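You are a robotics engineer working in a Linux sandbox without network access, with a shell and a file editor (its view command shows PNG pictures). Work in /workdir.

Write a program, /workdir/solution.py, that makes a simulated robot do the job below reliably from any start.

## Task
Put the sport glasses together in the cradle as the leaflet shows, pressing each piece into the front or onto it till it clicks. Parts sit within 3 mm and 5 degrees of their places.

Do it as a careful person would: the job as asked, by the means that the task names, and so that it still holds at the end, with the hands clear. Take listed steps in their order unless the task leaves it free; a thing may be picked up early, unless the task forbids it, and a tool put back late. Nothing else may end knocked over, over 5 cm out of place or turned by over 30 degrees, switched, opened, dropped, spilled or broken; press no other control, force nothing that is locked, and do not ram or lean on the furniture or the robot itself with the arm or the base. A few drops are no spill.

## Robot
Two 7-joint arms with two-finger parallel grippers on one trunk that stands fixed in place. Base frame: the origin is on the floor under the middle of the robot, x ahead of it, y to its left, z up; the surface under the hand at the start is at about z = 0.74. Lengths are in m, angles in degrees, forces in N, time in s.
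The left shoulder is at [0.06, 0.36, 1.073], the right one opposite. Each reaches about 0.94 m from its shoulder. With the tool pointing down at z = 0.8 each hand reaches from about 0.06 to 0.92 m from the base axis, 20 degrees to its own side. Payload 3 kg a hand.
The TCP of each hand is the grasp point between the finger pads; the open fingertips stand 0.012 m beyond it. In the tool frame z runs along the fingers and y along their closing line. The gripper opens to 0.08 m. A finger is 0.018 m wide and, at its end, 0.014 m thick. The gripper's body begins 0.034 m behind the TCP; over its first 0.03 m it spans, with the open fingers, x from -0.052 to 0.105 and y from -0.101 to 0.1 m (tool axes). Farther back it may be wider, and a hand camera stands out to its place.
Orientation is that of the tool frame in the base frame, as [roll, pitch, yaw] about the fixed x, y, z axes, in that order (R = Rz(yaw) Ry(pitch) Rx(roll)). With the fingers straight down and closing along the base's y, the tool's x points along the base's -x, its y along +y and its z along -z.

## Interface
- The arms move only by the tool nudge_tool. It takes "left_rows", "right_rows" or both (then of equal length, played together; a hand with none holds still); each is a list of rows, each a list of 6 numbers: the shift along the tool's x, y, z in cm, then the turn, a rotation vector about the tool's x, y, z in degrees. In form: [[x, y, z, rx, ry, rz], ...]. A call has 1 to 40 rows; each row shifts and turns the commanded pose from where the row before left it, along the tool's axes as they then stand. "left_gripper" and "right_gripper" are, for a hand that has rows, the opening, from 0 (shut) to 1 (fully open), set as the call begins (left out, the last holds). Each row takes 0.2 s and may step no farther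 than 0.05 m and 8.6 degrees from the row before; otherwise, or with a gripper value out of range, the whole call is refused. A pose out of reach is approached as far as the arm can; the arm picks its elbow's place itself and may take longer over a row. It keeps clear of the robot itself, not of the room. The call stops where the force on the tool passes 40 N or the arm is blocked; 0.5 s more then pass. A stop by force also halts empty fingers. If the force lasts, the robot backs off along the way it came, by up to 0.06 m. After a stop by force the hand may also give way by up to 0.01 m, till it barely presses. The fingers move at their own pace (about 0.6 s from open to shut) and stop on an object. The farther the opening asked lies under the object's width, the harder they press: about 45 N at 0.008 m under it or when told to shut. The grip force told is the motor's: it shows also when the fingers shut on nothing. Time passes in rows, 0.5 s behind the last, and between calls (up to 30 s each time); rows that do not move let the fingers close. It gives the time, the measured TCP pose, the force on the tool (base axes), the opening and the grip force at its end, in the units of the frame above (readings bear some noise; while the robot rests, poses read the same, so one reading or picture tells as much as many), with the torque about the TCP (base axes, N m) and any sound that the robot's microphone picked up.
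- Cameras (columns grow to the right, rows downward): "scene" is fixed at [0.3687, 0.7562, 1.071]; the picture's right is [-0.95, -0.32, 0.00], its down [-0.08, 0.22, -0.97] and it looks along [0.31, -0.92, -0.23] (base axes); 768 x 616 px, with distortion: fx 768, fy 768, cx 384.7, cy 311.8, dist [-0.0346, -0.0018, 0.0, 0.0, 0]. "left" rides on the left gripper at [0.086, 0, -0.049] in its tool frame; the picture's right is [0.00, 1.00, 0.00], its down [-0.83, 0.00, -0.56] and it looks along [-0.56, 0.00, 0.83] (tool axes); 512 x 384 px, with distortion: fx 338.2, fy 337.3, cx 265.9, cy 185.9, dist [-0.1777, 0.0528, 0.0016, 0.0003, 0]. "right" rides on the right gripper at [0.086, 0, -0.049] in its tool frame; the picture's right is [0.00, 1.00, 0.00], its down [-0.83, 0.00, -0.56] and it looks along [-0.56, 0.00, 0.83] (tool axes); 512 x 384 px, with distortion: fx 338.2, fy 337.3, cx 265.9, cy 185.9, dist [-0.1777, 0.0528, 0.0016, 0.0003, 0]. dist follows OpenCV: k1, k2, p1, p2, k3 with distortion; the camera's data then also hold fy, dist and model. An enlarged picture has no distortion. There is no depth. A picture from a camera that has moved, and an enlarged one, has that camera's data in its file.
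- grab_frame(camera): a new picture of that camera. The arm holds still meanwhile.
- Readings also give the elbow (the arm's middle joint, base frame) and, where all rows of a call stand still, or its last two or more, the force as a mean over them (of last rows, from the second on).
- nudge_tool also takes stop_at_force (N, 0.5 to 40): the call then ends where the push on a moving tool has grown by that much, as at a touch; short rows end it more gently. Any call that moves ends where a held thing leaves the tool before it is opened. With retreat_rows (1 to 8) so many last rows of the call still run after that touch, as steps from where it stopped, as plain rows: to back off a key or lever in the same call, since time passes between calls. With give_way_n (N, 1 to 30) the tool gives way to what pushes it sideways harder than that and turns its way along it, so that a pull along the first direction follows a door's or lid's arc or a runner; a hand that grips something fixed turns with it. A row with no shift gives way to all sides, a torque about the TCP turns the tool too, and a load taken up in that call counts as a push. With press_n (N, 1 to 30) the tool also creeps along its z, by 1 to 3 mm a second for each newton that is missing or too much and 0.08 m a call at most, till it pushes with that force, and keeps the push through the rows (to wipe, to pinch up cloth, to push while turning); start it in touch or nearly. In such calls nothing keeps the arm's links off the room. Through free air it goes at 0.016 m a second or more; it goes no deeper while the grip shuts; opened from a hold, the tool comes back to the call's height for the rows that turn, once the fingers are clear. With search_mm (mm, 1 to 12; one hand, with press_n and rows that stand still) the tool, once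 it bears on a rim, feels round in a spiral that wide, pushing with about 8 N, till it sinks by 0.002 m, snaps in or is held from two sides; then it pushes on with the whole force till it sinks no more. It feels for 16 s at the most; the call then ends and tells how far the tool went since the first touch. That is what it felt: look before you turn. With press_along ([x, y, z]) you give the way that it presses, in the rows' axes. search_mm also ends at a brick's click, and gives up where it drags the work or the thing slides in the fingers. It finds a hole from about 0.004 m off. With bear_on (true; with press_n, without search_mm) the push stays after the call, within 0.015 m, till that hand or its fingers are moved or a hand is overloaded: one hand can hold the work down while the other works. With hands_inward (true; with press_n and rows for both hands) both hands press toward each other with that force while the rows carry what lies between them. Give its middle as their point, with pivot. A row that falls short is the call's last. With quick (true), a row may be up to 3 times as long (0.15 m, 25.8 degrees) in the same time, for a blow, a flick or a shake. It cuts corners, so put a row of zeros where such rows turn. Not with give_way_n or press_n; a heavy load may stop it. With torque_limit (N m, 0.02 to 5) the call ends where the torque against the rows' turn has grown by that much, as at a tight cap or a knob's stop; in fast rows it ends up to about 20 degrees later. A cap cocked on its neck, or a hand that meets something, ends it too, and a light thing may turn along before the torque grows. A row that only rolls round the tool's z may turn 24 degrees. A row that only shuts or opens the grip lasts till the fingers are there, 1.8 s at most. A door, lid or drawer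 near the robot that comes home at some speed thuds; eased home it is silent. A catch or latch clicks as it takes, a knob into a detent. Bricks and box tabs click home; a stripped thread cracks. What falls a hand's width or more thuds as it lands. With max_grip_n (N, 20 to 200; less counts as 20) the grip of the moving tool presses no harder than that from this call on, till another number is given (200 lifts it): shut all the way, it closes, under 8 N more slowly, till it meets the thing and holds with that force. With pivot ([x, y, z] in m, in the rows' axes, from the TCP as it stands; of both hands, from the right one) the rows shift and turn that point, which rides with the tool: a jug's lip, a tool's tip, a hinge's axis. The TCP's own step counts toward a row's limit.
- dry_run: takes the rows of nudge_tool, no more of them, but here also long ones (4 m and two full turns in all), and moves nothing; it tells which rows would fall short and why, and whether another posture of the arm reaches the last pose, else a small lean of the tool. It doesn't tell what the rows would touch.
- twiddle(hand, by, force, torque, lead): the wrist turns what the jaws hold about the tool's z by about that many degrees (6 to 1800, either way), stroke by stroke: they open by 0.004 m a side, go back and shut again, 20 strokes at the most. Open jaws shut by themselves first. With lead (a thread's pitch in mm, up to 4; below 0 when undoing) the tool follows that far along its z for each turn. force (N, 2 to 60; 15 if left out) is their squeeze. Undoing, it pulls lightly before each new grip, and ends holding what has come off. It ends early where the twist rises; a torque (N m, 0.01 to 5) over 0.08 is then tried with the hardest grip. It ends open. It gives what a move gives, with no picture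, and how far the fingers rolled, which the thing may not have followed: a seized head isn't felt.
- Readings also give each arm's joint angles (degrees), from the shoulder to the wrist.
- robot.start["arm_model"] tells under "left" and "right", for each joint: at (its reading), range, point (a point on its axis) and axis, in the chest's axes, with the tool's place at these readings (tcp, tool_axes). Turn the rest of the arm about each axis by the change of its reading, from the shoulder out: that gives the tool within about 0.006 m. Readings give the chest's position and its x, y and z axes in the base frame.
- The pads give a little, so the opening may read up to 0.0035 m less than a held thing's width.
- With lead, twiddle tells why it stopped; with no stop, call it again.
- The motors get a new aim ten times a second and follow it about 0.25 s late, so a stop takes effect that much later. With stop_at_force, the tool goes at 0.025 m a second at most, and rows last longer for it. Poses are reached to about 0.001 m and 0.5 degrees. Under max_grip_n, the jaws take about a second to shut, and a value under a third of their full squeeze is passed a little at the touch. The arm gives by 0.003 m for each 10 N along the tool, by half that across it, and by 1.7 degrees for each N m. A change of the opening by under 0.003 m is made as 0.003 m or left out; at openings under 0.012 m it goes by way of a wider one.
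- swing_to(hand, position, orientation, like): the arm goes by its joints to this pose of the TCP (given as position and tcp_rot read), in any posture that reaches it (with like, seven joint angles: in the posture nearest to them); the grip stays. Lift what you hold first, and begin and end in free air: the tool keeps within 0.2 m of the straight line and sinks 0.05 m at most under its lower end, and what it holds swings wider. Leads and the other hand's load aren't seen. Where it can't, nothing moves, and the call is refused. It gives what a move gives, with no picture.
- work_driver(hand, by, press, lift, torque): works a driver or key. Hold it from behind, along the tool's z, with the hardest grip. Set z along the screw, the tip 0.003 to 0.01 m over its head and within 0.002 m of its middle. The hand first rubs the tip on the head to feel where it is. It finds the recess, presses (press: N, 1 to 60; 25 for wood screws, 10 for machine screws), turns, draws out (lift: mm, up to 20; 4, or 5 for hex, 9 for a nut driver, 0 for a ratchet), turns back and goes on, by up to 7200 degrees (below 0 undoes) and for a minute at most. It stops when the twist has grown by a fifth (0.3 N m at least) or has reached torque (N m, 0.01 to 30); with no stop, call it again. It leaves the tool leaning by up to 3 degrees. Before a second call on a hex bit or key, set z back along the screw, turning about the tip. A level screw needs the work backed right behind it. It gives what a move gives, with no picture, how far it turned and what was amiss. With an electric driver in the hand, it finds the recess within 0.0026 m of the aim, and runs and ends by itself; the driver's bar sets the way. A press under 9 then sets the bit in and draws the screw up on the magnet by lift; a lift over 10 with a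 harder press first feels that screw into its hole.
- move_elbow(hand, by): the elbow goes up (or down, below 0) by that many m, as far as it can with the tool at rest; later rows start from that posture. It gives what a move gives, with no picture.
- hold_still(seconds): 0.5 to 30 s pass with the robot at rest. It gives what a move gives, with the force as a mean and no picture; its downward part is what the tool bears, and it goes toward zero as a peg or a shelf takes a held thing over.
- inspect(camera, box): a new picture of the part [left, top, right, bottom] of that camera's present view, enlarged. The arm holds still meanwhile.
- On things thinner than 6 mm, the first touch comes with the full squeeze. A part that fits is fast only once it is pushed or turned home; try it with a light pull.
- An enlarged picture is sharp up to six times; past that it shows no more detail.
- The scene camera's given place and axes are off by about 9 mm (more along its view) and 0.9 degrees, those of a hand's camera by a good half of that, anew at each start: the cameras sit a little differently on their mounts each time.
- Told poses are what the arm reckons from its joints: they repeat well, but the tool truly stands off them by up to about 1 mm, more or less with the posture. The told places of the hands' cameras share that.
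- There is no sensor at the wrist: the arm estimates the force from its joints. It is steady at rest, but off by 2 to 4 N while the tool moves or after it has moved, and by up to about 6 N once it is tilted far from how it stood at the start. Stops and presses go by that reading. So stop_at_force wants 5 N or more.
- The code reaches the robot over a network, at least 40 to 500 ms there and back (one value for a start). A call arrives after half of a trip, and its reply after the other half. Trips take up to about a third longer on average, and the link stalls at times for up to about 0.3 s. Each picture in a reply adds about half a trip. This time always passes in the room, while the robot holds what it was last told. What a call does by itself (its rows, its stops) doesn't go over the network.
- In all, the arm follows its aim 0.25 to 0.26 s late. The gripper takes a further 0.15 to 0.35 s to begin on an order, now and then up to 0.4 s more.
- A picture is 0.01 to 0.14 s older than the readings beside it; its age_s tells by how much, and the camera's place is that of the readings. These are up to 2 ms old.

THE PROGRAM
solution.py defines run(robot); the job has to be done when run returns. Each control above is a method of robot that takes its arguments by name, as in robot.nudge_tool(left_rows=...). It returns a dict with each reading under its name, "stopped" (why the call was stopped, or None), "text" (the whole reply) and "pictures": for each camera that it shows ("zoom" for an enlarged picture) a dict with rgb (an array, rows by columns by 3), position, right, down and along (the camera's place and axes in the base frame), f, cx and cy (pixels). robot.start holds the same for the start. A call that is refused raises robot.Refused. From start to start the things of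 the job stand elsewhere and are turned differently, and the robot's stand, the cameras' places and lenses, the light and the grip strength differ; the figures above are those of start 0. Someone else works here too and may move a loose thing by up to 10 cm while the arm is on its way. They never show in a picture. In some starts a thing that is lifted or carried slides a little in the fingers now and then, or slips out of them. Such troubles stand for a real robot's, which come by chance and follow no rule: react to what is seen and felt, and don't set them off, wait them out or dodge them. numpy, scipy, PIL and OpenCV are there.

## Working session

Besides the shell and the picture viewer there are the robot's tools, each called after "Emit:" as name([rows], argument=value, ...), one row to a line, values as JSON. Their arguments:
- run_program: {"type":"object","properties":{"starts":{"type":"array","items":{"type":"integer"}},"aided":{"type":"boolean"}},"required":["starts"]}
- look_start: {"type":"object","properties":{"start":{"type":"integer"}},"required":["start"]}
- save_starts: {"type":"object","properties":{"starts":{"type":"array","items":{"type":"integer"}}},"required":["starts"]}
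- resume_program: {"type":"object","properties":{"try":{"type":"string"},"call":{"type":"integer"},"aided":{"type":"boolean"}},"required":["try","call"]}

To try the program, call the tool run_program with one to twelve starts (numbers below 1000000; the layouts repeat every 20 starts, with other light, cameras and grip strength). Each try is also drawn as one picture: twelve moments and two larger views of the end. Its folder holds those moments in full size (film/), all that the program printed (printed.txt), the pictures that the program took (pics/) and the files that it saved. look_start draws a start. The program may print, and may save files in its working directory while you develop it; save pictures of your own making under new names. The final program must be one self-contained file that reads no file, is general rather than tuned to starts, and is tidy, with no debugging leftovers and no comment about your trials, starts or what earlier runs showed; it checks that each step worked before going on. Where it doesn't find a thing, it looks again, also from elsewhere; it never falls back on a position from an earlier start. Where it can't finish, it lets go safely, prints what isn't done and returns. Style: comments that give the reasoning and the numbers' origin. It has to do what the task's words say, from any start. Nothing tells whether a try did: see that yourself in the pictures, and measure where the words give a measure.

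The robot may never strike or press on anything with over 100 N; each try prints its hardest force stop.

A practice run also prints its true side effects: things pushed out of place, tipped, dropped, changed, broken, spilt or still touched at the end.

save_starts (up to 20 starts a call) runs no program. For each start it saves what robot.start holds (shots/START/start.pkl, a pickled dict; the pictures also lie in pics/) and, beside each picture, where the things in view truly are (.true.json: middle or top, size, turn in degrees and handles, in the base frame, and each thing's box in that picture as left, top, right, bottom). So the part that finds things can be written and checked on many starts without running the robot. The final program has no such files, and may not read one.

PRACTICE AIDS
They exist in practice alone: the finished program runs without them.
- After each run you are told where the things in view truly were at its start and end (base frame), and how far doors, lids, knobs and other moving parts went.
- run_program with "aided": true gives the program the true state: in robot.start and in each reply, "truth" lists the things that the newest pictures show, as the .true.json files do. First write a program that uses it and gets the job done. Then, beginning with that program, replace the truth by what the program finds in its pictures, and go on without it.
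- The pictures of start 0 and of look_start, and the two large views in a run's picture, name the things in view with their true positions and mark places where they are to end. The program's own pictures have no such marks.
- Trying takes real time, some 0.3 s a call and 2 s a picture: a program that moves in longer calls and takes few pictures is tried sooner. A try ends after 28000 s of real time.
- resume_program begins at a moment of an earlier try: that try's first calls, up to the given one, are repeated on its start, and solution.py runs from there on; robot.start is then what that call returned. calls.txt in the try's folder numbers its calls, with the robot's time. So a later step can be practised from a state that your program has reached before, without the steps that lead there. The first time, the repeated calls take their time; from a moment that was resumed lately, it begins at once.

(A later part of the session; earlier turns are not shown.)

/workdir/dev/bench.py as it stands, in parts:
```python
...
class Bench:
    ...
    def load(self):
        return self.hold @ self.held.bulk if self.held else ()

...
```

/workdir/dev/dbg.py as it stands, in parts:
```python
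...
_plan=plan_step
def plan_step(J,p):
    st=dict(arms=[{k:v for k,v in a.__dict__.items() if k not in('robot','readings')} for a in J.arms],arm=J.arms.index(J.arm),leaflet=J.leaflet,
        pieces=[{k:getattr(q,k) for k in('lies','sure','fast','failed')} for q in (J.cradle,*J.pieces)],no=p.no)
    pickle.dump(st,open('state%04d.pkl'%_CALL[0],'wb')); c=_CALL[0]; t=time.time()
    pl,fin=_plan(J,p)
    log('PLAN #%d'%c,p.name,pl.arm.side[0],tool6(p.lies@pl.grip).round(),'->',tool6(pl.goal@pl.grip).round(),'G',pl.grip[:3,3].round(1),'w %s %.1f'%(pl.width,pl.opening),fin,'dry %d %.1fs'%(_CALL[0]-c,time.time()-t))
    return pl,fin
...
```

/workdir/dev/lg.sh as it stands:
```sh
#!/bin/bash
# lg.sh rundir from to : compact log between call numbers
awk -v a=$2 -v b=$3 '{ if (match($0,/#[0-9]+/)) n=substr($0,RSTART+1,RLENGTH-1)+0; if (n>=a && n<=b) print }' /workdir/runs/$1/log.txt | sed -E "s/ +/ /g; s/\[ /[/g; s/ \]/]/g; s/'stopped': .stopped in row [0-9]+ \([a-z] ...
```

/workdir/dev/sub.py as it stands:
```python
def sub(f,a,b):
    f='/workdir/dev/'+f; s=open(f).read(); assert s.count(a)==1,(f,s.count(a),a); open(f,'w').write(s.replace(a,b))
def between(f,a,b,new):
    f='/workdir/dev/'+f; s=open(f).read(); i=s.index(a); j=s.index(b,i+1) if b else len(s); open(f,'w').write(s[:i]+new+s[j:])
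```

Emit:
run_program(starts=[18,9,13,1,11], aided=true)

```text
start 18: the program ran to its end; ended at 141 s after 181 calls; force stops 0; side effects: none; picture: runs/016_start18/film.png
truly, at the start (base frame, m): frame front middle [0.703, 0.133, 0.767], turned -94.0 degrees; left mirror lens middle [0.585, 0.112, 0.764], turned -94.0 degrees; nose pad middle [0.421, 0.203, 0.753], turned 26.0 degrees; brow pad middle [0.628, -0.232, 0.753], turned -82.0 degrees; side shield middle [0.588, -0.26, 0.772], turned -94.0 degrees; left sport temple middle [0.668, -0.26, 0.816], turned -94.0 degrees; ear grip middle [0.392, -0.197, 0.753], turned -87.0 degrees; right mirror lens middle [0.591, 0.197, 0.764], turned -94.0 degrees; nose pad middle [0.396, 0.167, 0.744], turned -53.0 degrees; brow pad middle [0.423, 0.091, 0.753], turned 144.0 degrees; side shield middle [0.594, -0.174, 0.772], turned -94.0 degrees; right sport temple middle [0.673, -0.185, 0.816], turned -94.0 degrees; ear grip middle [0.734, -0.146, 0.751], turned -4.0 degrees; brown mailer left inner wall middle [0.508, -0.347, 0.741], turned to 0.0 degrees (shut 90.0, open 0.0); nose rest middle [0.648, 0.34, 0.776], turned -94.0 degrees; brown mailer left wall top middle [0.506, -0.381, 0.741], turned to 0.0 degrees (shut 90.0, open 0.0)
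truly, at the end (base frame, m): frame front middle [0.703, 0.133, 0.767], turned -94.0 degrees; left mirror lens middle [0.585, 0.112, 0.764], turned -94.0 degrees; nose pad middle [0.421, 0.203, 0.753], turned 27.0 degrees; brow pad middle [0.628, -0.232, 0.753], turned -82.0 degrees; side shield middle [0.588, -0.26, 0.772], turned -94.0 degrees; left sport temple middle [0.668, -0.26, 0.816], turned -94.0 degrees; ear grip middle [0.392, -0.197, 0.753], turned -87.0 degrees; right mirror lens middle [0.591, 0.197, 0.764], turned -94.0 degrees; nose pad middle [0.396, 0.167, 0.744], turned -53.0 degrees; brow pad middle [0.423, 0.091, 0.753], turned 144.0 degrees; side shield middle [0.594, -0.174, 0.772], turned -94.0 degrees; right sport temple middle [0.673, -0.185, 0.816], turned -94.0 degrees; ear grip middle [0.734, -0.146, 0.751], turned -4.0 degrees; brown mailer left inner wall middle [0.508, -0.347, 0.741], turned to 0.0 degrees (shut 90.0, open 0.0); glasses job board middle [0.566, -0.03, 0.754], turned -94.0 degrees; brown mailer left wall top middle [0.506, -0.381, 0.741], turned to 0.0 degrees (shut 90.0, open 0.0)
truly, parts that move: brown mailer left inner wall turns from 90 (shut) to 0 (open) degrees: 0 at the start, 0 to 0 on the way, 0 at the end; brown mailer left wall top turns from 90 (shut) to 0 (open) degrees: 0 at the start, 0 to 0 on the way, 0 at the end; brown mailer left back ear turns from 90 (shut) to 0 (open) degrees: 0 at the start, 0 to 0 on the way, 0 at the end; brown mailer left front ear turns from 90 (shut) to 0 (open) degrees: -0 at the start, -0 to -0 on the way, -0 at the end
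Giving up: the right arm finds no way. Not fitted: lens, lens, nose pad, nose pad, brow pad, brow pad, side shield, side shield, temple, temple, ear grip, ear grip.
The hand is not parked: the right arm finds no way
calls 181 real 107 ------------

start 9: the program crashed; ended at 233 s after 156 calls; force stops 0; side effects: none; picture: runs/016_start9/film.png
truly, at the start (base frame, m): frame front middle [0.69, 0.118, 0.767], turned -94.0 degrees; left mirror lens middle [0.572, 0.098, 0.764], turned -94.0 degrees; nose pad middle [0.427, 0.058, 0.753], turned -5.0 degrees; brow pad middle [0.572, -0.242, 0.753], turned -172.0 degrees; side shield middle [0.572, -0.274, 0.772], turned -94.0 degrees; left sport temple middle [0.652, -0.275, 0.816], turned -94.0 degrees; ear grip middle [0.468, 0.053, 0.753], turned -75.0 degrees; right mirror lens middle [0.578, 0.182, 0.764], turned -94.0 degrees; nose pad middle [0.646, -0.019, 0.753], turned 13.0 degrees; brow pad middle [0.456, -0.241, 0.753], turned 28.0 degrees; side shield middle [0.579, -0.188, 0.772], turned -94.0 degrees; right sport temple middle [0.658, -0.2, 0.816], turned -94.0 degrees; ear grip middle [0.592, -0.352, 0.746], turned 54.0 degrees; brown mailer left inner wall middle [0.531, -0.373, 0.741], turned to 0.0 degrees (shut 90.0, open 0.0); glazing cradle middle [0.577, -0.046, 0.759], turned -94.0 degrees; glasses job board middle [0.552, -0.044, 0.754], turned -94.0 degrees
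truly, at the end (base frame, m): frame front middle [0.69, 0.118, 0.767], turned -94.0 degrees; left mirror lens middle [0.572, 0.098, 0.764], turned -94.0 degrees; nose pad middle [0.427, 0.058, 0.753], turned -5.0 degrees; brow pad middle [0.572, -0.242, 0.753], turned -172.0 degrees; side shield middle [0.572, -0.274, 0.772], turned -94.0 degrees; left sport temple middle [0.652, -0.275, 0.816], turned -94.0 degrees; ear grip middle [0.468, 0.053, 0.753], turned -75.0 degrees; right mirror lens middle [0.578, 0.182, 0.764], turned -94.0 degrees; nose pad middle [0.646, -0.019, 0.753], turned 13.0 degrees; brow pad middle [0.456, -0.241, 0.753], turned 28.0 degrees; side shield middle [0.579, -0.188, 0.772], turned -94.0 degrees; right sport temple middle [0.658, -0.2, 0.816], turned -94.0 degrees; ear grip middle [0.592, -0.352, 0.746], turned 54.0 degrees; glasses job board middle [0.552, -0.044, 0.754], turned -94.0 degrees; glazing cradle middle [0.577, -0.046, 0.759], turned -94.0 degrees; nose rest middle [0.636, 0.325, 0.776], turned -94.0 degrees
truly, parts that move: brown mailer left inner wall turns from 90 (shut) to 0 (open) degrees: 0 at the start, 0 to 0 on the way, 0 at the end; brown mailer left lid wing turns from 90 (shut) to 0 (open) degrees: 0 at the start, 0 to 0 on the way, 0 at the end; brown mailer left back ear turns from 90 (shut) to 0 (open) degrees: 0 at the start, 0 to 0 on the way, 0 at the end; brown mailer left wall top turns from 90 (shut) to 0 (open) degrees: 0 at the start, 0 to 0 on the way, 0 at the end; brown mailer left front ear turns from 90 (shut) to 0 (open) degrees: -0 at the start, -0 to -0 on the way, -0 at the end; brown mailer left outer wall turns from 90 (shut) to 0 (open) degrees: -0 at the start, -0 to -0 on the way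, -0 at the end
calls 156 real 156 ------------
Traceback (most recent call last):
  File "solution.py", line 1524, in run
    try: _run(robot)
         ~~~~^^^^^^^
  File "solution.py", line 1423, in run
    job.assemble()
    ~~~~~~~~~~~~^^
  File "solution.py", line 1408, in assemble
    self.handle(piece)
    ~~~~~~~~~~~^^^^^^^
  File "solution.py", line 1490, in g
    try: r=f(self,*a,**k)
           ~^^^^^^^^^^^^^
  File "solution.py", line 1379, in handle
    plan, seats = plan_step(self, piece, to_seat)
                  ~~~~~~~~~^^^^^^^^^^^^^^^^^^^^^^
TypeError: plan_step() takes 2 positional arguments but 3 were given

start 13: the program crashed; ended at 166 s after 120 calls; force stops 0; side effects: none; picture: runs/016_start13/film.png
truly, at the start (base frame, m): frame front middle [0.757, 0.081, 0.767], turned -93.0 degrees; left mirror lens middle [0.64, 0.058, 0.764], turned -93.0 degrees; nose pad middle [0.579, 0.047, 0.753], turned 34.0 degrees; brow pad middle [0.812, -0.22, 0.744], turned -77.0 degrees; side shield middle [0.652, -0.314, 0.772], turned -93.0 degrees; left sport temple middle [0.731, -0.312, 0.816], turned -93.0 degrees; ear grip middle [0.572, -0.01, 0.753], turned 150.0 degrees; right mirror lens middle [0.644, 0.142, 0.764], turned -93.0 degrees; nose pad middle [0.459, 0.144, 0.749], turned 177.0 degrees; brow pad middle [0.422, -0.334, 0.744], turned -85.0 degrees; side shield middle [0.656, -0.228, 0.772], turned -93.0 degrees; right sport temple middle [0.735, -0.238, 0.816], turned -93.0 degrees; ear grip middle [0.757, -0.079, 0.753], turned 19.0 degrees; nose rest middle [0.697, 0.286, 0.776], turned -93.0 degrees; nose rest middle [0.757, 0.283, 0.776], turned -93.0 degrees; brown mailer left inner wall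 middle [0.574, -0.403, 0.741], turned to 0.0 degrees (shut 90.0, open 0.0)
truly, at the end (base frame, m): frame front middle [0.757, 0.081, 0.767], turned -93.0 degrees; left mirror lens middle [0.64, 0.058, 0.764], turned -93.0 degrees; nose pad middle [0.579, 0.047, 0.753], turned 35.0 degrees; brow pad middle [0.812, -0.22, 0.744], turned -77.0 degrees; side shield middle [0.652, -0.314, 0.772], turned -93.0 degrees; left sport temple middle [0.731, -0.312, 0.816], turned -93.0 degrees; ear grip middle [0.572, -0.01, 0.753], turned 151.0 degrees; right mirror lens middle [0.644, 0.142, 0.764], turned -93.0 degrees; nose pad middle [0.459, 0.144, 0.749], turned 177.0 degrees; brow pad middle [0.422, -0.334, 0.744], turned -85.0 degrees; side shield middle [0.656, -0.228, 0.772], turned -93.0 degrees; right sport temple middle [0.735, -0.238, 0.816], turned -93.0 degrees; ear grip middle [0.757, -0.079, 0.753], turned 19.0 degrees; glasses job board middle [0.624, -0.084, 0.754], turned -93.0 degrees; glazing cradle middle [0.649, -0.086, 0.759], turned -93.0 degrees; nose rest middle [0.697, 0.286, 0.776], turned -93.0 degrees
truly, parts that move: brown mailer left inner wall turns from 90 (shut) to 0 (open) degrees: 0 at the start, 0 to 0 on the way, 0 at the end; brown mailer left front ear turns from 90 (shut) to 0 (open) degrees: -0 at the start, -0 to -0 on the way, -0 at the end; brown mailer left wall top turns from 90 (shut) to 0 (open) degrees: 0 at the start, 0 to 0 on the way, 0 at the end
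calls 120 real 112 ------------
Traceback (most recent call last):
  File "solution.py", line 1524, in run
    try: _run(robot)
         ~~~~^^^^^^^
  File "solution.py", line 1423, in run
    job.assemble()
    ~~~~~~~~~~~~^^
  File "solution.py", line 1408, in assemble
    self.handle(piece)
    ~~~~~~~~~~~^^^^^^^
  File "solution.py", line 1490, in g
    try: r=f(self,*a,**k)
           ~^^^^^^^^^^^^^
  File "solution.py", line 1379, in handle
    plan, seats = plan_step(self, piece, to_seat)
                  ~~~~~~~~~^^^^^^^^^^^^^^^^^^^^^^
TypeError: plan_step() takes 2 positional arguments but 3 were given

start 1: the program crashed; ended at 247 s after 162 calls; force stops 0; side effects: none; picture: runs/016_start1/film.png
truly, at the start (base frame, m): frame front middle [0.812, 0.248, 0.767], turned -92.0 degrees; left mirror lens middle [0.695, 0.222, 0.764], turned -92.0 degrees; nose pad middle [0.522, 0.306, 0.753], turned -151.0 degrees; brow pad middle [0.627, -0.001, 0.753], turned -39.0 degrees; side shield middle [0.713, -0.15, 0.772], turned -92.0 degrees; left sport temple middle [0.793, -0.146, 0.816], turned -92.0 degrees; ear grip middle [0.533, -0.126, 0.753], turned 82.0 degrees; right mirror lens middle [0.697, 0.306, 0.764], turned -92.0 degrees; nose pad middle [0.5, 0.082, 0.745], turned 161.0 degrees; brow pad middle [0.613, 0.133, 0.753], turned 94.0 degrees; side shield middle [0.716, -0.064, 0.772], turned -92.0 degrees; right sport temple middle [0.795, -0.072, 0.816], turned -92.0 degrees; ear grip middle [0.487, -0.076, 0.744], turned -102.0 degrees; brown mailer left front ear middle [0.546, -0.316, 0.741], turned to -0.0 degrees (shut 90.0, open 0.0); nose rest middle [0.748, 0.451, 0.776], turned -92.0 degrees; brown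 mailer left inner wall middle [0.637, -0.24, 0.741], turned to 0.0 degrees (shut 90.0, open 0.0)
truly, at the end (base frame, m): frame front middle [0.812, 0.248, 0.767], turned -92.0 degrees; left mirror lens middle [0.695, 0.222, 0.764], turned -92.0 degrees; nose pad middle [0.522, 0.306, 0.753], turned -160.0 degrees; brow pad middle [0.627, -0.001, 0.753], turned -39.0 degrees; side shield middle [0.713, -0.15, 0.772], turned -92.0 degrees; left sport temple middle [0.793, -0.146, 0.816], turned -92.0 degrees; ear grip middle [0.533, -0.126, 0.753], turned 82.0 degrees; right mirror lens middle [0.697, 0.306, 0.764], turned -92.0 degrees; nose pad middle [0.5, 0.082, 0.745], turned 161.0 degrees; brow pad middle [0.613, 0.133, 0.753], turned 94.0 degrees; side shield middle [0.716, -0.064, 0.772], turned -92.0 degrees; right sport temple middle [0.795, -0.072, 0.816], turned -92.0 degrees; ear grip middle [0.487, -0.076, 0.744], turned -102.0 degrees; brown mailer left inner wall middle [0.637, -0.24, 0.741], turned to 0.0 degrees (shut 90.0, open 0.0); brown mailer left wall top middle [0.636, -0.275, 0.741], turned to 0.0 degrees (shut 90.0, open 0.0); brown mailer left front ear middle [0.546, -0.316, 0.741], turned to -0.0 degrees (shut 90.0, open 0.0)
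truly, parts that move: brown mailer left front ear turns from 90 (shut) to 0 (open) degrees: -0 at the start, -0 to -0 on the way, -0 at the end; brown mailer left inner wall turns from 90 (shut) to 0 (open) degrees: 0 at the start, 0 to 0 on the way, 0 at the end; brown mailer left lid wing turns from 90 (shut) to 0 (open) degrees: 0 at the start, 0 to 0 on the way, 0 at the end; brown mailer left back ear turns from 90 (shut) to 0 (open) degrees: 0 at the start, 0 to 0 on the way, 0 at the end; brown mailer lid turns from 90 (shut) to 0 (open) degrees: -0 at the start, -0 to -0 on the way, -0 at the end; brown mailer left wall top turns from 90 (shut) to 0 (open) degrees: 0 at the start, 0 to 0 on the way, 0 at the end
calls 162 real 154 ------------
Traceback (most recent call last):
  File "solution.py", line 1524, in run
    try: _run(robot)
         ~~~~^^^^^^^
  File "solution.py", line 1423, in run
    job.assemble()
    ~~~~~~~~~~~~^^
  File "solution.py", line 1408, in assemble
    self.handle(piece)
    ~~~~~~~~~~~^^^^^^^
  File "solution.py", line 1490, in g
    try: r=f(self,*a,**k)
           ~^^^^^^^^^^^^^
  File "solution.py", line 1379, in handle
    plan, seats = plan_step(self, piece, to_seat)
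                  ~~~~~~~~~^^^^^^^^^^^^^^^^^^^^^^
TypeError: plan_step() takes 2 positional arguments but 3 were given

start 11: the program crashed; ended at 195 s after 124 calls; force stops 0; side effects: none; picture: runs/016_start11/film.png
truly, at the start (base frame, m): frame front middle [0.803, 0.229, 0.767], turned -92.0 degrees; left mirror lens middle [0.686, 0.204, 0.764], turned -92.0 degrees; nose pad middle [0.536, 0.285, 0.753], turned 17.0 degrees; brow pad middle [0.782, -0.271, 0.744], turned -118.0 degrees; side shield middle [0.701, -0.167, 0.772], turned -92.0 degrees; left sport temple middle [0.78, -0.165, 0.816], turned -92.0 degrees; ear grip middle [0.821, 0.03, 0.753], turned -12.0 degrees; right mirror lens middle [0.689, 0.289, 0.764], turned -92.0 degrees; nose pad middle [0.782, 0.068, 0.753], turned 29.0 degrees; brow pad middle [0.837, -0.27, 0.744], turned 103.0 degrees; side shield middle [0.704, -0.081, 0.772], turned -92.0 degrees; right sport temple middle [0.783, -0.09, 0.816], turned -92.0 degrees; ear grip middle [0.631, 0.167, 0.753], turned 114.0 degrees; brown mailer left front ear middle [0.532, -0.331, 0.741], turned to -0.0 degrees (shut 90.0, open 0.0); glazing cradle middle [0.696, 0.061, 0.759], turned -92.0 degrees; glasses job board middle [0.671, 0.062, 0.754], turned -92.0 degrees
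truly, at the end (base frame, m): frame front middle [0.803, 0.229, 0.767], turned -92.0 degrees; left mirror lens middle [0.686, 0.204, 0.764], turned -92.0 degrees; nose pad middle [0.536, 0.285, 0.753], turned 17.0 degrees; brow pad middle [0.782, -0.271, 0.744], turned -118.0 degrees; side shield middle [0.701, -0.167, 0.772], turned -92.0 degrees; left sport temple middle [0.78, -0.165, 0.816], turned -92.0 degrees; ear grip middle [0.821, 0.03, 0.753], turned -12.0 degrees; right mirror lens middle [0.689, 0.289, 0.764], turned -92.0 degrees; nose pad middle [0.782, 0.068, 0.753], turned 30.0 degrees; brow pad middle [0.837, -0.27, 0.744], turned 103.0 degrees; side shield middle [0.704, -0.081, 0.772], turned -92.0 degrees; right sport temple middle [0.783, -0.09, 0.816], turned -92.0 degrees; ear grip middle [0.631, 0.167, 0.753], turned 115.0 degrees; glazing cradle middle [0.696, 0.061, 0.759], turned -92.0 degrees; glasses job board middle [0.671, 0.062, 0.754], turned -92.0 degrees; sport glasses leaflet middle [1.003, -0.01, 0.873], turned -91.0 degrees
truly, parts that move: brown mailer left front ear turns from 90 (shut) to 0 (open) degrees: -0 at the start, -0 to -0 on the way, -0 at the end; brown mailer left inner wall turns from 90 (shut) to 0 (open) degrees: 0 at the start, 0 to 0 on the way, 0 at the end; brown mailer left lid wing turns from 90 (shut) to 0 (open) degrees: 0 at the start, 0 to 0 on the way, 0 at the end; brown mailer left back ear turns from 90 (shut) to 0 (open) degrees: 0 at the start, 0 to 0 on the way, 0 at the end; brown mailer lid turns from 90 (shut) to 0 (open) degrees: -0 at the start, -0 to -0 on the way, -0 at the end
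calls 124 real 125 ------------
Traceback (most recent call last):
  File "solution.py", line 1524, in run
    try: _run(robot)
         ~~~~^^^^^^^
  File "solution.py", line 1423, in run
    job.assemble()
    ~~~~~~~~~~~~^^
  File "solution.py", line 1408, in assemble
    self.handle(piece)
    ~~~~~~~~~~~^^^^^^^
  File "solution.py", line 1490, in g
    try: r=f(self,*a,**k)
           ~^^^^^^^^^^^^^
  File "solution.py", line 1379, in handle
    plan, seats = plan_step(self, piece, to_seat)
                  ~~~~~~~~~^^^^^^^^^^^^^^^^^^^^^^
TypeError: plan_step() takes 2 positional arguments but 3 were given
```

```bash
cd /workdir/dev && python3 - <<'E'
from sub import *
sub('dbg.py','def plan_step(J,p):','def plan_step(J,p,*a):')
sub('dbg.py','_plan(J,p)','_plan(J,p,*a)')
E
./lg.sh 016_start18 80 130 330 | grep -v "pic p\|NOREACH" | head -24; for s in 9 13 1 11; do grep -c NOREACH ../runs/016_start$s/log.txt; done; cat ../runs/016_start{9,1,11}/log.txt | grep "dry #" | sed -E 's/[0-9.]+/N/g' | cut -c1-330 | sort | uniq -c | sort -rn | head -8
```

```text
> measure brow pad #80
 #83 r move 18 to [-108.65 -176.19 85.66 60 0 0.] err [-0.6 -0.3 -1.] F [0.1 -0.1 -3.2] w 80.0 0.1 
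 #87 r move 15 to [-98.41 -152.29 81.08 150 -18 0.] err [1 0.7 -0.5] F [-1.7 -1.7 -4.] w 80.0 0.1 
 #91 r move 25 to [-123.11 -201.16 81.08 -30 -18 0.] err [0.2 -0.2 -0.3] F [-0.1 -1.8 -0.8] w 80.0 0.0 
< measure True [-110.12 -175.83 3.54 51.08 -92.08 -92.08] TRUE-est [1.1 -0.2 0.1] tilt 90 yaw 238
> measure ear grip #92
 #95 r move 11 to [183.49 -184.99 85.66 30 0 0.] err [0.9 -0.1 -0.7] F [-0.5 -1.9 -3.2] w 80.0 0.0 
 #99 r move 15 to [204.31 -169.41 81.08 120 -18 0.] err [0.7 -0.1 -0.2] F [-1.7 -1.9 -2.2] w 80.0 0.0 
 #103 r move 25 to [158.48 -199.38 81.08 -60 -18 0.] err [1.4 -0.1 -1.5] F [-0.6 -1 -0.2] w 80.0 0.1 
< measure True [180.04 -184.78 4.21 78.91 62.51 -78.91] TRUE-est [0.4 -1 -0.2] tilt 90 yaw 7
> measure ear grip #104
 dry #105 {'stopped': None, 'right hand would fall short': 'row 1, 2, 3, 4 (row 1: joint 5, 6 at its end (1 is at the shoulder); short by 0.09 m and 0.0 degrees; another posture of the arm reaches the last pose)'}
 dry #106 {'stopped': None, 'right hand would fall short': 'row 1, 2, 3, 4 (row 1: joint 5, 6 at its end (1 is at the shoulder); short by 0.15 m and 0.0 degrees; another posture of the arm reaches the last pose)'}
 dry #107 {'stopped': None, 'right hand would fall short': 'row 1, 2, 3, 4 (row 1: joint 5, 6 at its end (1 is at the shoulder); short by 0.22 m and 0.0 degrees; another posture of the arm reaches the last pose)'}
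 dry #108 {'stopped': None, 'right hand would fall short': 'row 2, 3 (row 2: joint 5, 6 at its end (1 is at the shoulder); short by 0.343 m and 0.0 degrees; another posture of the arm reaches the last pose)'}
 dry #109 {'stopped': None, 'right hand would fall short': 'row 2, 3 (row 2: joint 5, 6 at its end (1 is at the shoulder); short by 0.343 m and 0.0 degrees; another posture of the arm reaches the last pose)'}
 dry #110 {'stopped': None, 'right hand would fall short': 'row 1, 2, 3 (row 1: joint 5, 6 at its end (1 is at the shoulder); short by 0.03 m and 0.0 degrees; another posture of the arm reaches the last pose)'}
 dry #111 {'stopped': None, 'right hand would fall short': 'row 1, 2, 3 (row 1: joint 5, 6 at its end (1 is at the shoulder); short by 0.09 m and 0.0 degrees; another posture of the arm reaches the last pose)'}
 dry #112 {'stopped': None, 'right hand would fall short': 'row 1, 2, 3 (row 1: joint 5, 6 at its end (1 is at the shoulder); short by 0.15 m and 0.0 degrees; another posture of the arm reaches the last pose)'}
 dry #113 {'stopped': None, 'right hand would fall short': 'row 1, 2, 3 (row 1: joint 5, 6 at its end (1 is at the shoulder); short by 0.22 m and 0.0 degrees; another posture of the arm reaches the last pose)'}
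 dry #114 {'stopped': None, 'right hand would fall short': 'row 1, 2, 3, 4, 5, 6, 7 (row 1: joint 5, 6 at its end (1 is at the shoulder); short by 0.09 m and 0.0 degrees; another posture of the arm reaches the last pose)'}
 dry #115 {'stopped': None, 'right hand would fall short': 'row 1, 2, 3, 4, 5, 6, 7 (row 1: joint 5, 6 at its end (1 is at the shoulder); short by 0.15 m and 0.0 degrees; another posture of the arm reaches the last pose)'}
 dry #116 {'stopped': None, 'right hand would fall short': 'row 1, 2, 3, 4, 5, 6, 7 (row 1: joint 5, 6 at its end (1 is at the shoulder); short by 0.22 m and 0.0 degrees; another posture of the arm reaches the last pose)'}
 dry #117 {'stopped': None, 'right hand would fall short': 'row 3, 4, 5 (row 3: joint 5, 6 at its end (1 is at the shoulder); short by 0.091 m and 32.0 degrees; another posture of the arm reaches the last pose)'}
12
0
18
4
     12    dry #N {'stopped': None, 'left hand would fall short': 'row N, N (row N: the arm would meet the other arm; short by N m and N degrees; no clear posture reaches the last pose from here; it does with the tool turned by [-N, N, -N] degrees about the base axes)'}
      7    dry #N {'stopped': None, 'left hand would fall short': 'row N, N (row N: the arm would meet the other arm; short by N m and N degrees; no clear posture reaches the last pose from here)'}
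      6    dry #N {'stopped': None, 'left hand would fall short': 'row N, N (row N: the arm would meet the other arm; short by N m and N degrees; no clear posture reaches the last pose from here; it does with the tool turned by [-N, -N, N] degrees about the base axes)'}
      5    dry #N {'stopped': None, 'left hand would fall short': 'row N, N, N (row N: the arm would meet the other arm; short by N m and N degrees; no clear posture reaches the last pose from here)'}
      3    dry #N {'stopped': None, 'right hand would fall short': 'row N, N (row N: the arm is stretched; short by N m and N degrees; another posture of the arm reaches the last pose)'}
      1    dry #N {'stopped': None, 'right hand would fall short': 'row N, N, N (row N: the arm is stretched; short by N m and N degrees; another posture of the arm reaches the last pose)'}
```

```bash
cd /workdir/dev && sed -n '95,104p' ../runs/016_start18/calls.txt | cut -c1-300; python3 - <<'E'
import pickle
d=pickle.load(open('/workdir/shots/18/start.pkl','rb'))
print(d['arm_model']['right']); print(d['arm_model']['left']['point'][:2],d['arm_model']['left']['axis'][:2]); print([k for k in d]); print(d['right_joint angles'],d['chest position'])
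E
./lg.sh 016_start18 104 181 300 | grep -v NOREACH | grep -v "row 1: joint 5, 6" | head -20; grep -B1 -A1 "meet the other" ../runs/016_start1/log.txt | grep NOREACH | head -4
```

```text
95 120.5 s nudge_tool
96 120.6 s inspect
97 120.9 s dry_run
98 121.0 s dry_run
99 124.6 s nudge_tool
100 124.7 s inspect
101 125.0 s dry_run
102 125.1 s dry_run
103 130.8 s nudge_tool
104 130.9 s inspect
{'at': [5.34, -6.07, 2.94, 135.84, 0.39, 50.2, 7.99], 'range': [[-164.0, 164.0], [-99.0, 99.0], [-164.0, 164.0], [6.0, 174.0], [-164.0, 164.0], [-33.0, 179.0], [-209.0, 119.0]], 'point': [[0.06, -0.36, 0.0], [0.06, -0.36, 0.0], [0.0267, -0.3631, 0.3142], [0.1079, -0.3513, 0.3229], [0.4524, -0.3023, 0.1407], [0.4524, -0.3023, 0.1407], [0.5395, -0.29, 0.0337]], 'axis': [[0.0, 0.0, 1.0], [-0.0931, 0.9957, 0.0], [-0.1053, -0.0098, 0.9944], [-0.1437, 0.9896, -0.0054], [0.7611, 0.107, -0.6397], [-0.1394, 0.9902, -0.0002], [0.0005, -0.0001, -1.0]], 'slides': [False, False, False, False, False, False, False], 'tcp': [0.5396, -0.29, -0.0663], 'tool_axes': [[-1.0, -0.0003, -0.0005], [-0.0003, 1.0, -0.0001], [0.0005, -0.0001, -1.0]]}
[[0.06, 0.36, 0.0], [0.06, 0.36, 0.0]] [[0.0, 0.0, -1.0], [0.2184, 0.9759, 0.0]]
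['stopped', 'text', 'time_s', 'left_position', 'left_tcp_rot', 'left_wrist_force', 'left_torque', 'left_width', 'left_finger_force', 'left_joint angles', 'left_elbow', 'right_position', 'right_tcp_rot', 'right_wrist_force', 'right_torque', 'right_width', 'right_finger_force', 'right_joint angles', 'right_elbow', 'chest position', 'chest axes', 'pictures', 'arm_model']
[5.3, -6.1, 2.9, 135.8, 0.4, 50.2, 8.0] [0.0001, -0.0001, 1.073]
> measure ear grip #104
 dry #108 {'stopped': None, 'right hand would fall short': 'row 2, 3 (row 2: joint 5, 6 at its end (1 is at the shoulder); short by 0.343 m and 0.0 degrees; another posture of the arm reaches the last pose)'}
 dry #109 {'stopped': None, 'right hand would fall short': 'row 2, 3 (row 2: joint 5, 6 at its end (1 is at the shoulder); short by 0.343 m and 0.0 degrees; another posture of the arm reaches the last pose)'}
 dry #117 {'stopped': None, 'right hand would fall short': 'row 3, 4, 5 (row 3: joint 5, 6 at its end (1 is at the shoulder); short by 0.091 m and 32.0 degrees; another posture of the arm reaches the last pose)'}
 dry #118 {'stopped': None, 'right hand would fall short': 'row 3, 4, 5 (row 3: joint 5, 6 at its end (1 is at the shoulder); short by 0.091 m and 32.0 degrees; another posture of the arm reaches the last pose)'}
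 dry #132 {'stopped': None, 'right hand would fall short': 'row 2, 3 (row 2: joint 5, 6 at its end (1 is at the shoulder); short by 0.295 m and 30.0 degrees; another posture of the arm reaches the last pose)'}
 dry #133 {'stopped': None, 'right hand would fall short': 'row 2, 3 (row 2: joint 5, 6 at its end (1 is at the shoulder); short by 0.295 m and 30.0 degrees; another posture of the arm reaches the last pose)'}
 dry #147 {'stopped': None, 'right hand would fall short': 'row 2, 3 (row 2: joint 5, 6 at its end (1 is at the shoulder); short by 0.344 m and 17.0 degrees; another posture of the arm reaches the last pose)'}
 dry #148 {'stopped': None, 'right hand would fall short': 'row 2, 3 (row 2: joint 5, 6 at its end (1 is at the shoulder); short by 0.344 m and 17.0 degrees; another posture of the arm reaches the last pose)'}
 dry #156 {'stopped': None, 'right hand would fall short': 'row 2, 3 (row 2: joint 5, 6 at its end (1 is at the shoulder); short by 0.335 m and 0.0 degrees; another posture of the arm reaches the last pose)'}
 dry #157 {'stopped': None, 'right hand would fall short': 'row 2, 3 (row 2: joint 5, 6 at its end (1 is at the shoulder); short by 0.335 m and 0.0 degrees; another posture of the arm reaches the last pose)'}
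 dry #170 {'stopped': None, 'right hand would fall short': 'row 2, 3, 4 (row 2: joint 5, 6 at its end (1 is at the shoulder); short by 0.167 m and 24.0 degrees; another posture of the arm reaches the last pose)'}
 dry #171 {'stopped': None, 'right hand would fall short': 'row 2, 3, 4 (row 2: joint 5, 6 at its end (1 is at the shoulder); short by 0.167 m and 24.0 degrees; another posture of the arm reaches the last pose)'}
<! measure Trouble('the right arm finds no way')
 dry #176 {'stopped': None, 'right hand would fall short': 'row 2, 3, 4 (row 2: joint 5, 6 at its end (1 is at the shoulder); short by 0.167 m and 24.0 degrees; another posture of the arm reaches the last pose)'}
 dry #177 {'stopped': None, 'right hand would fall short': 'row 2, 3, 4 (row 2: joint 5, 6 at its end (1 is at the shoulder); short by 0.167 m and 24.0 degrees; another posture of the arm reaches the last pose)'}
   NOREACH l [[-234, -212, 76, -30, -18]] twist [19]
   NOREACH l [[-234, -212, 76, -30, -18]] twist [19]
   NOREACH l [[-234, -212, 110, -30, -18]] twist [19]
   NOREACH l [[-234, -212, 170, -30, -18]] twist [19]
```

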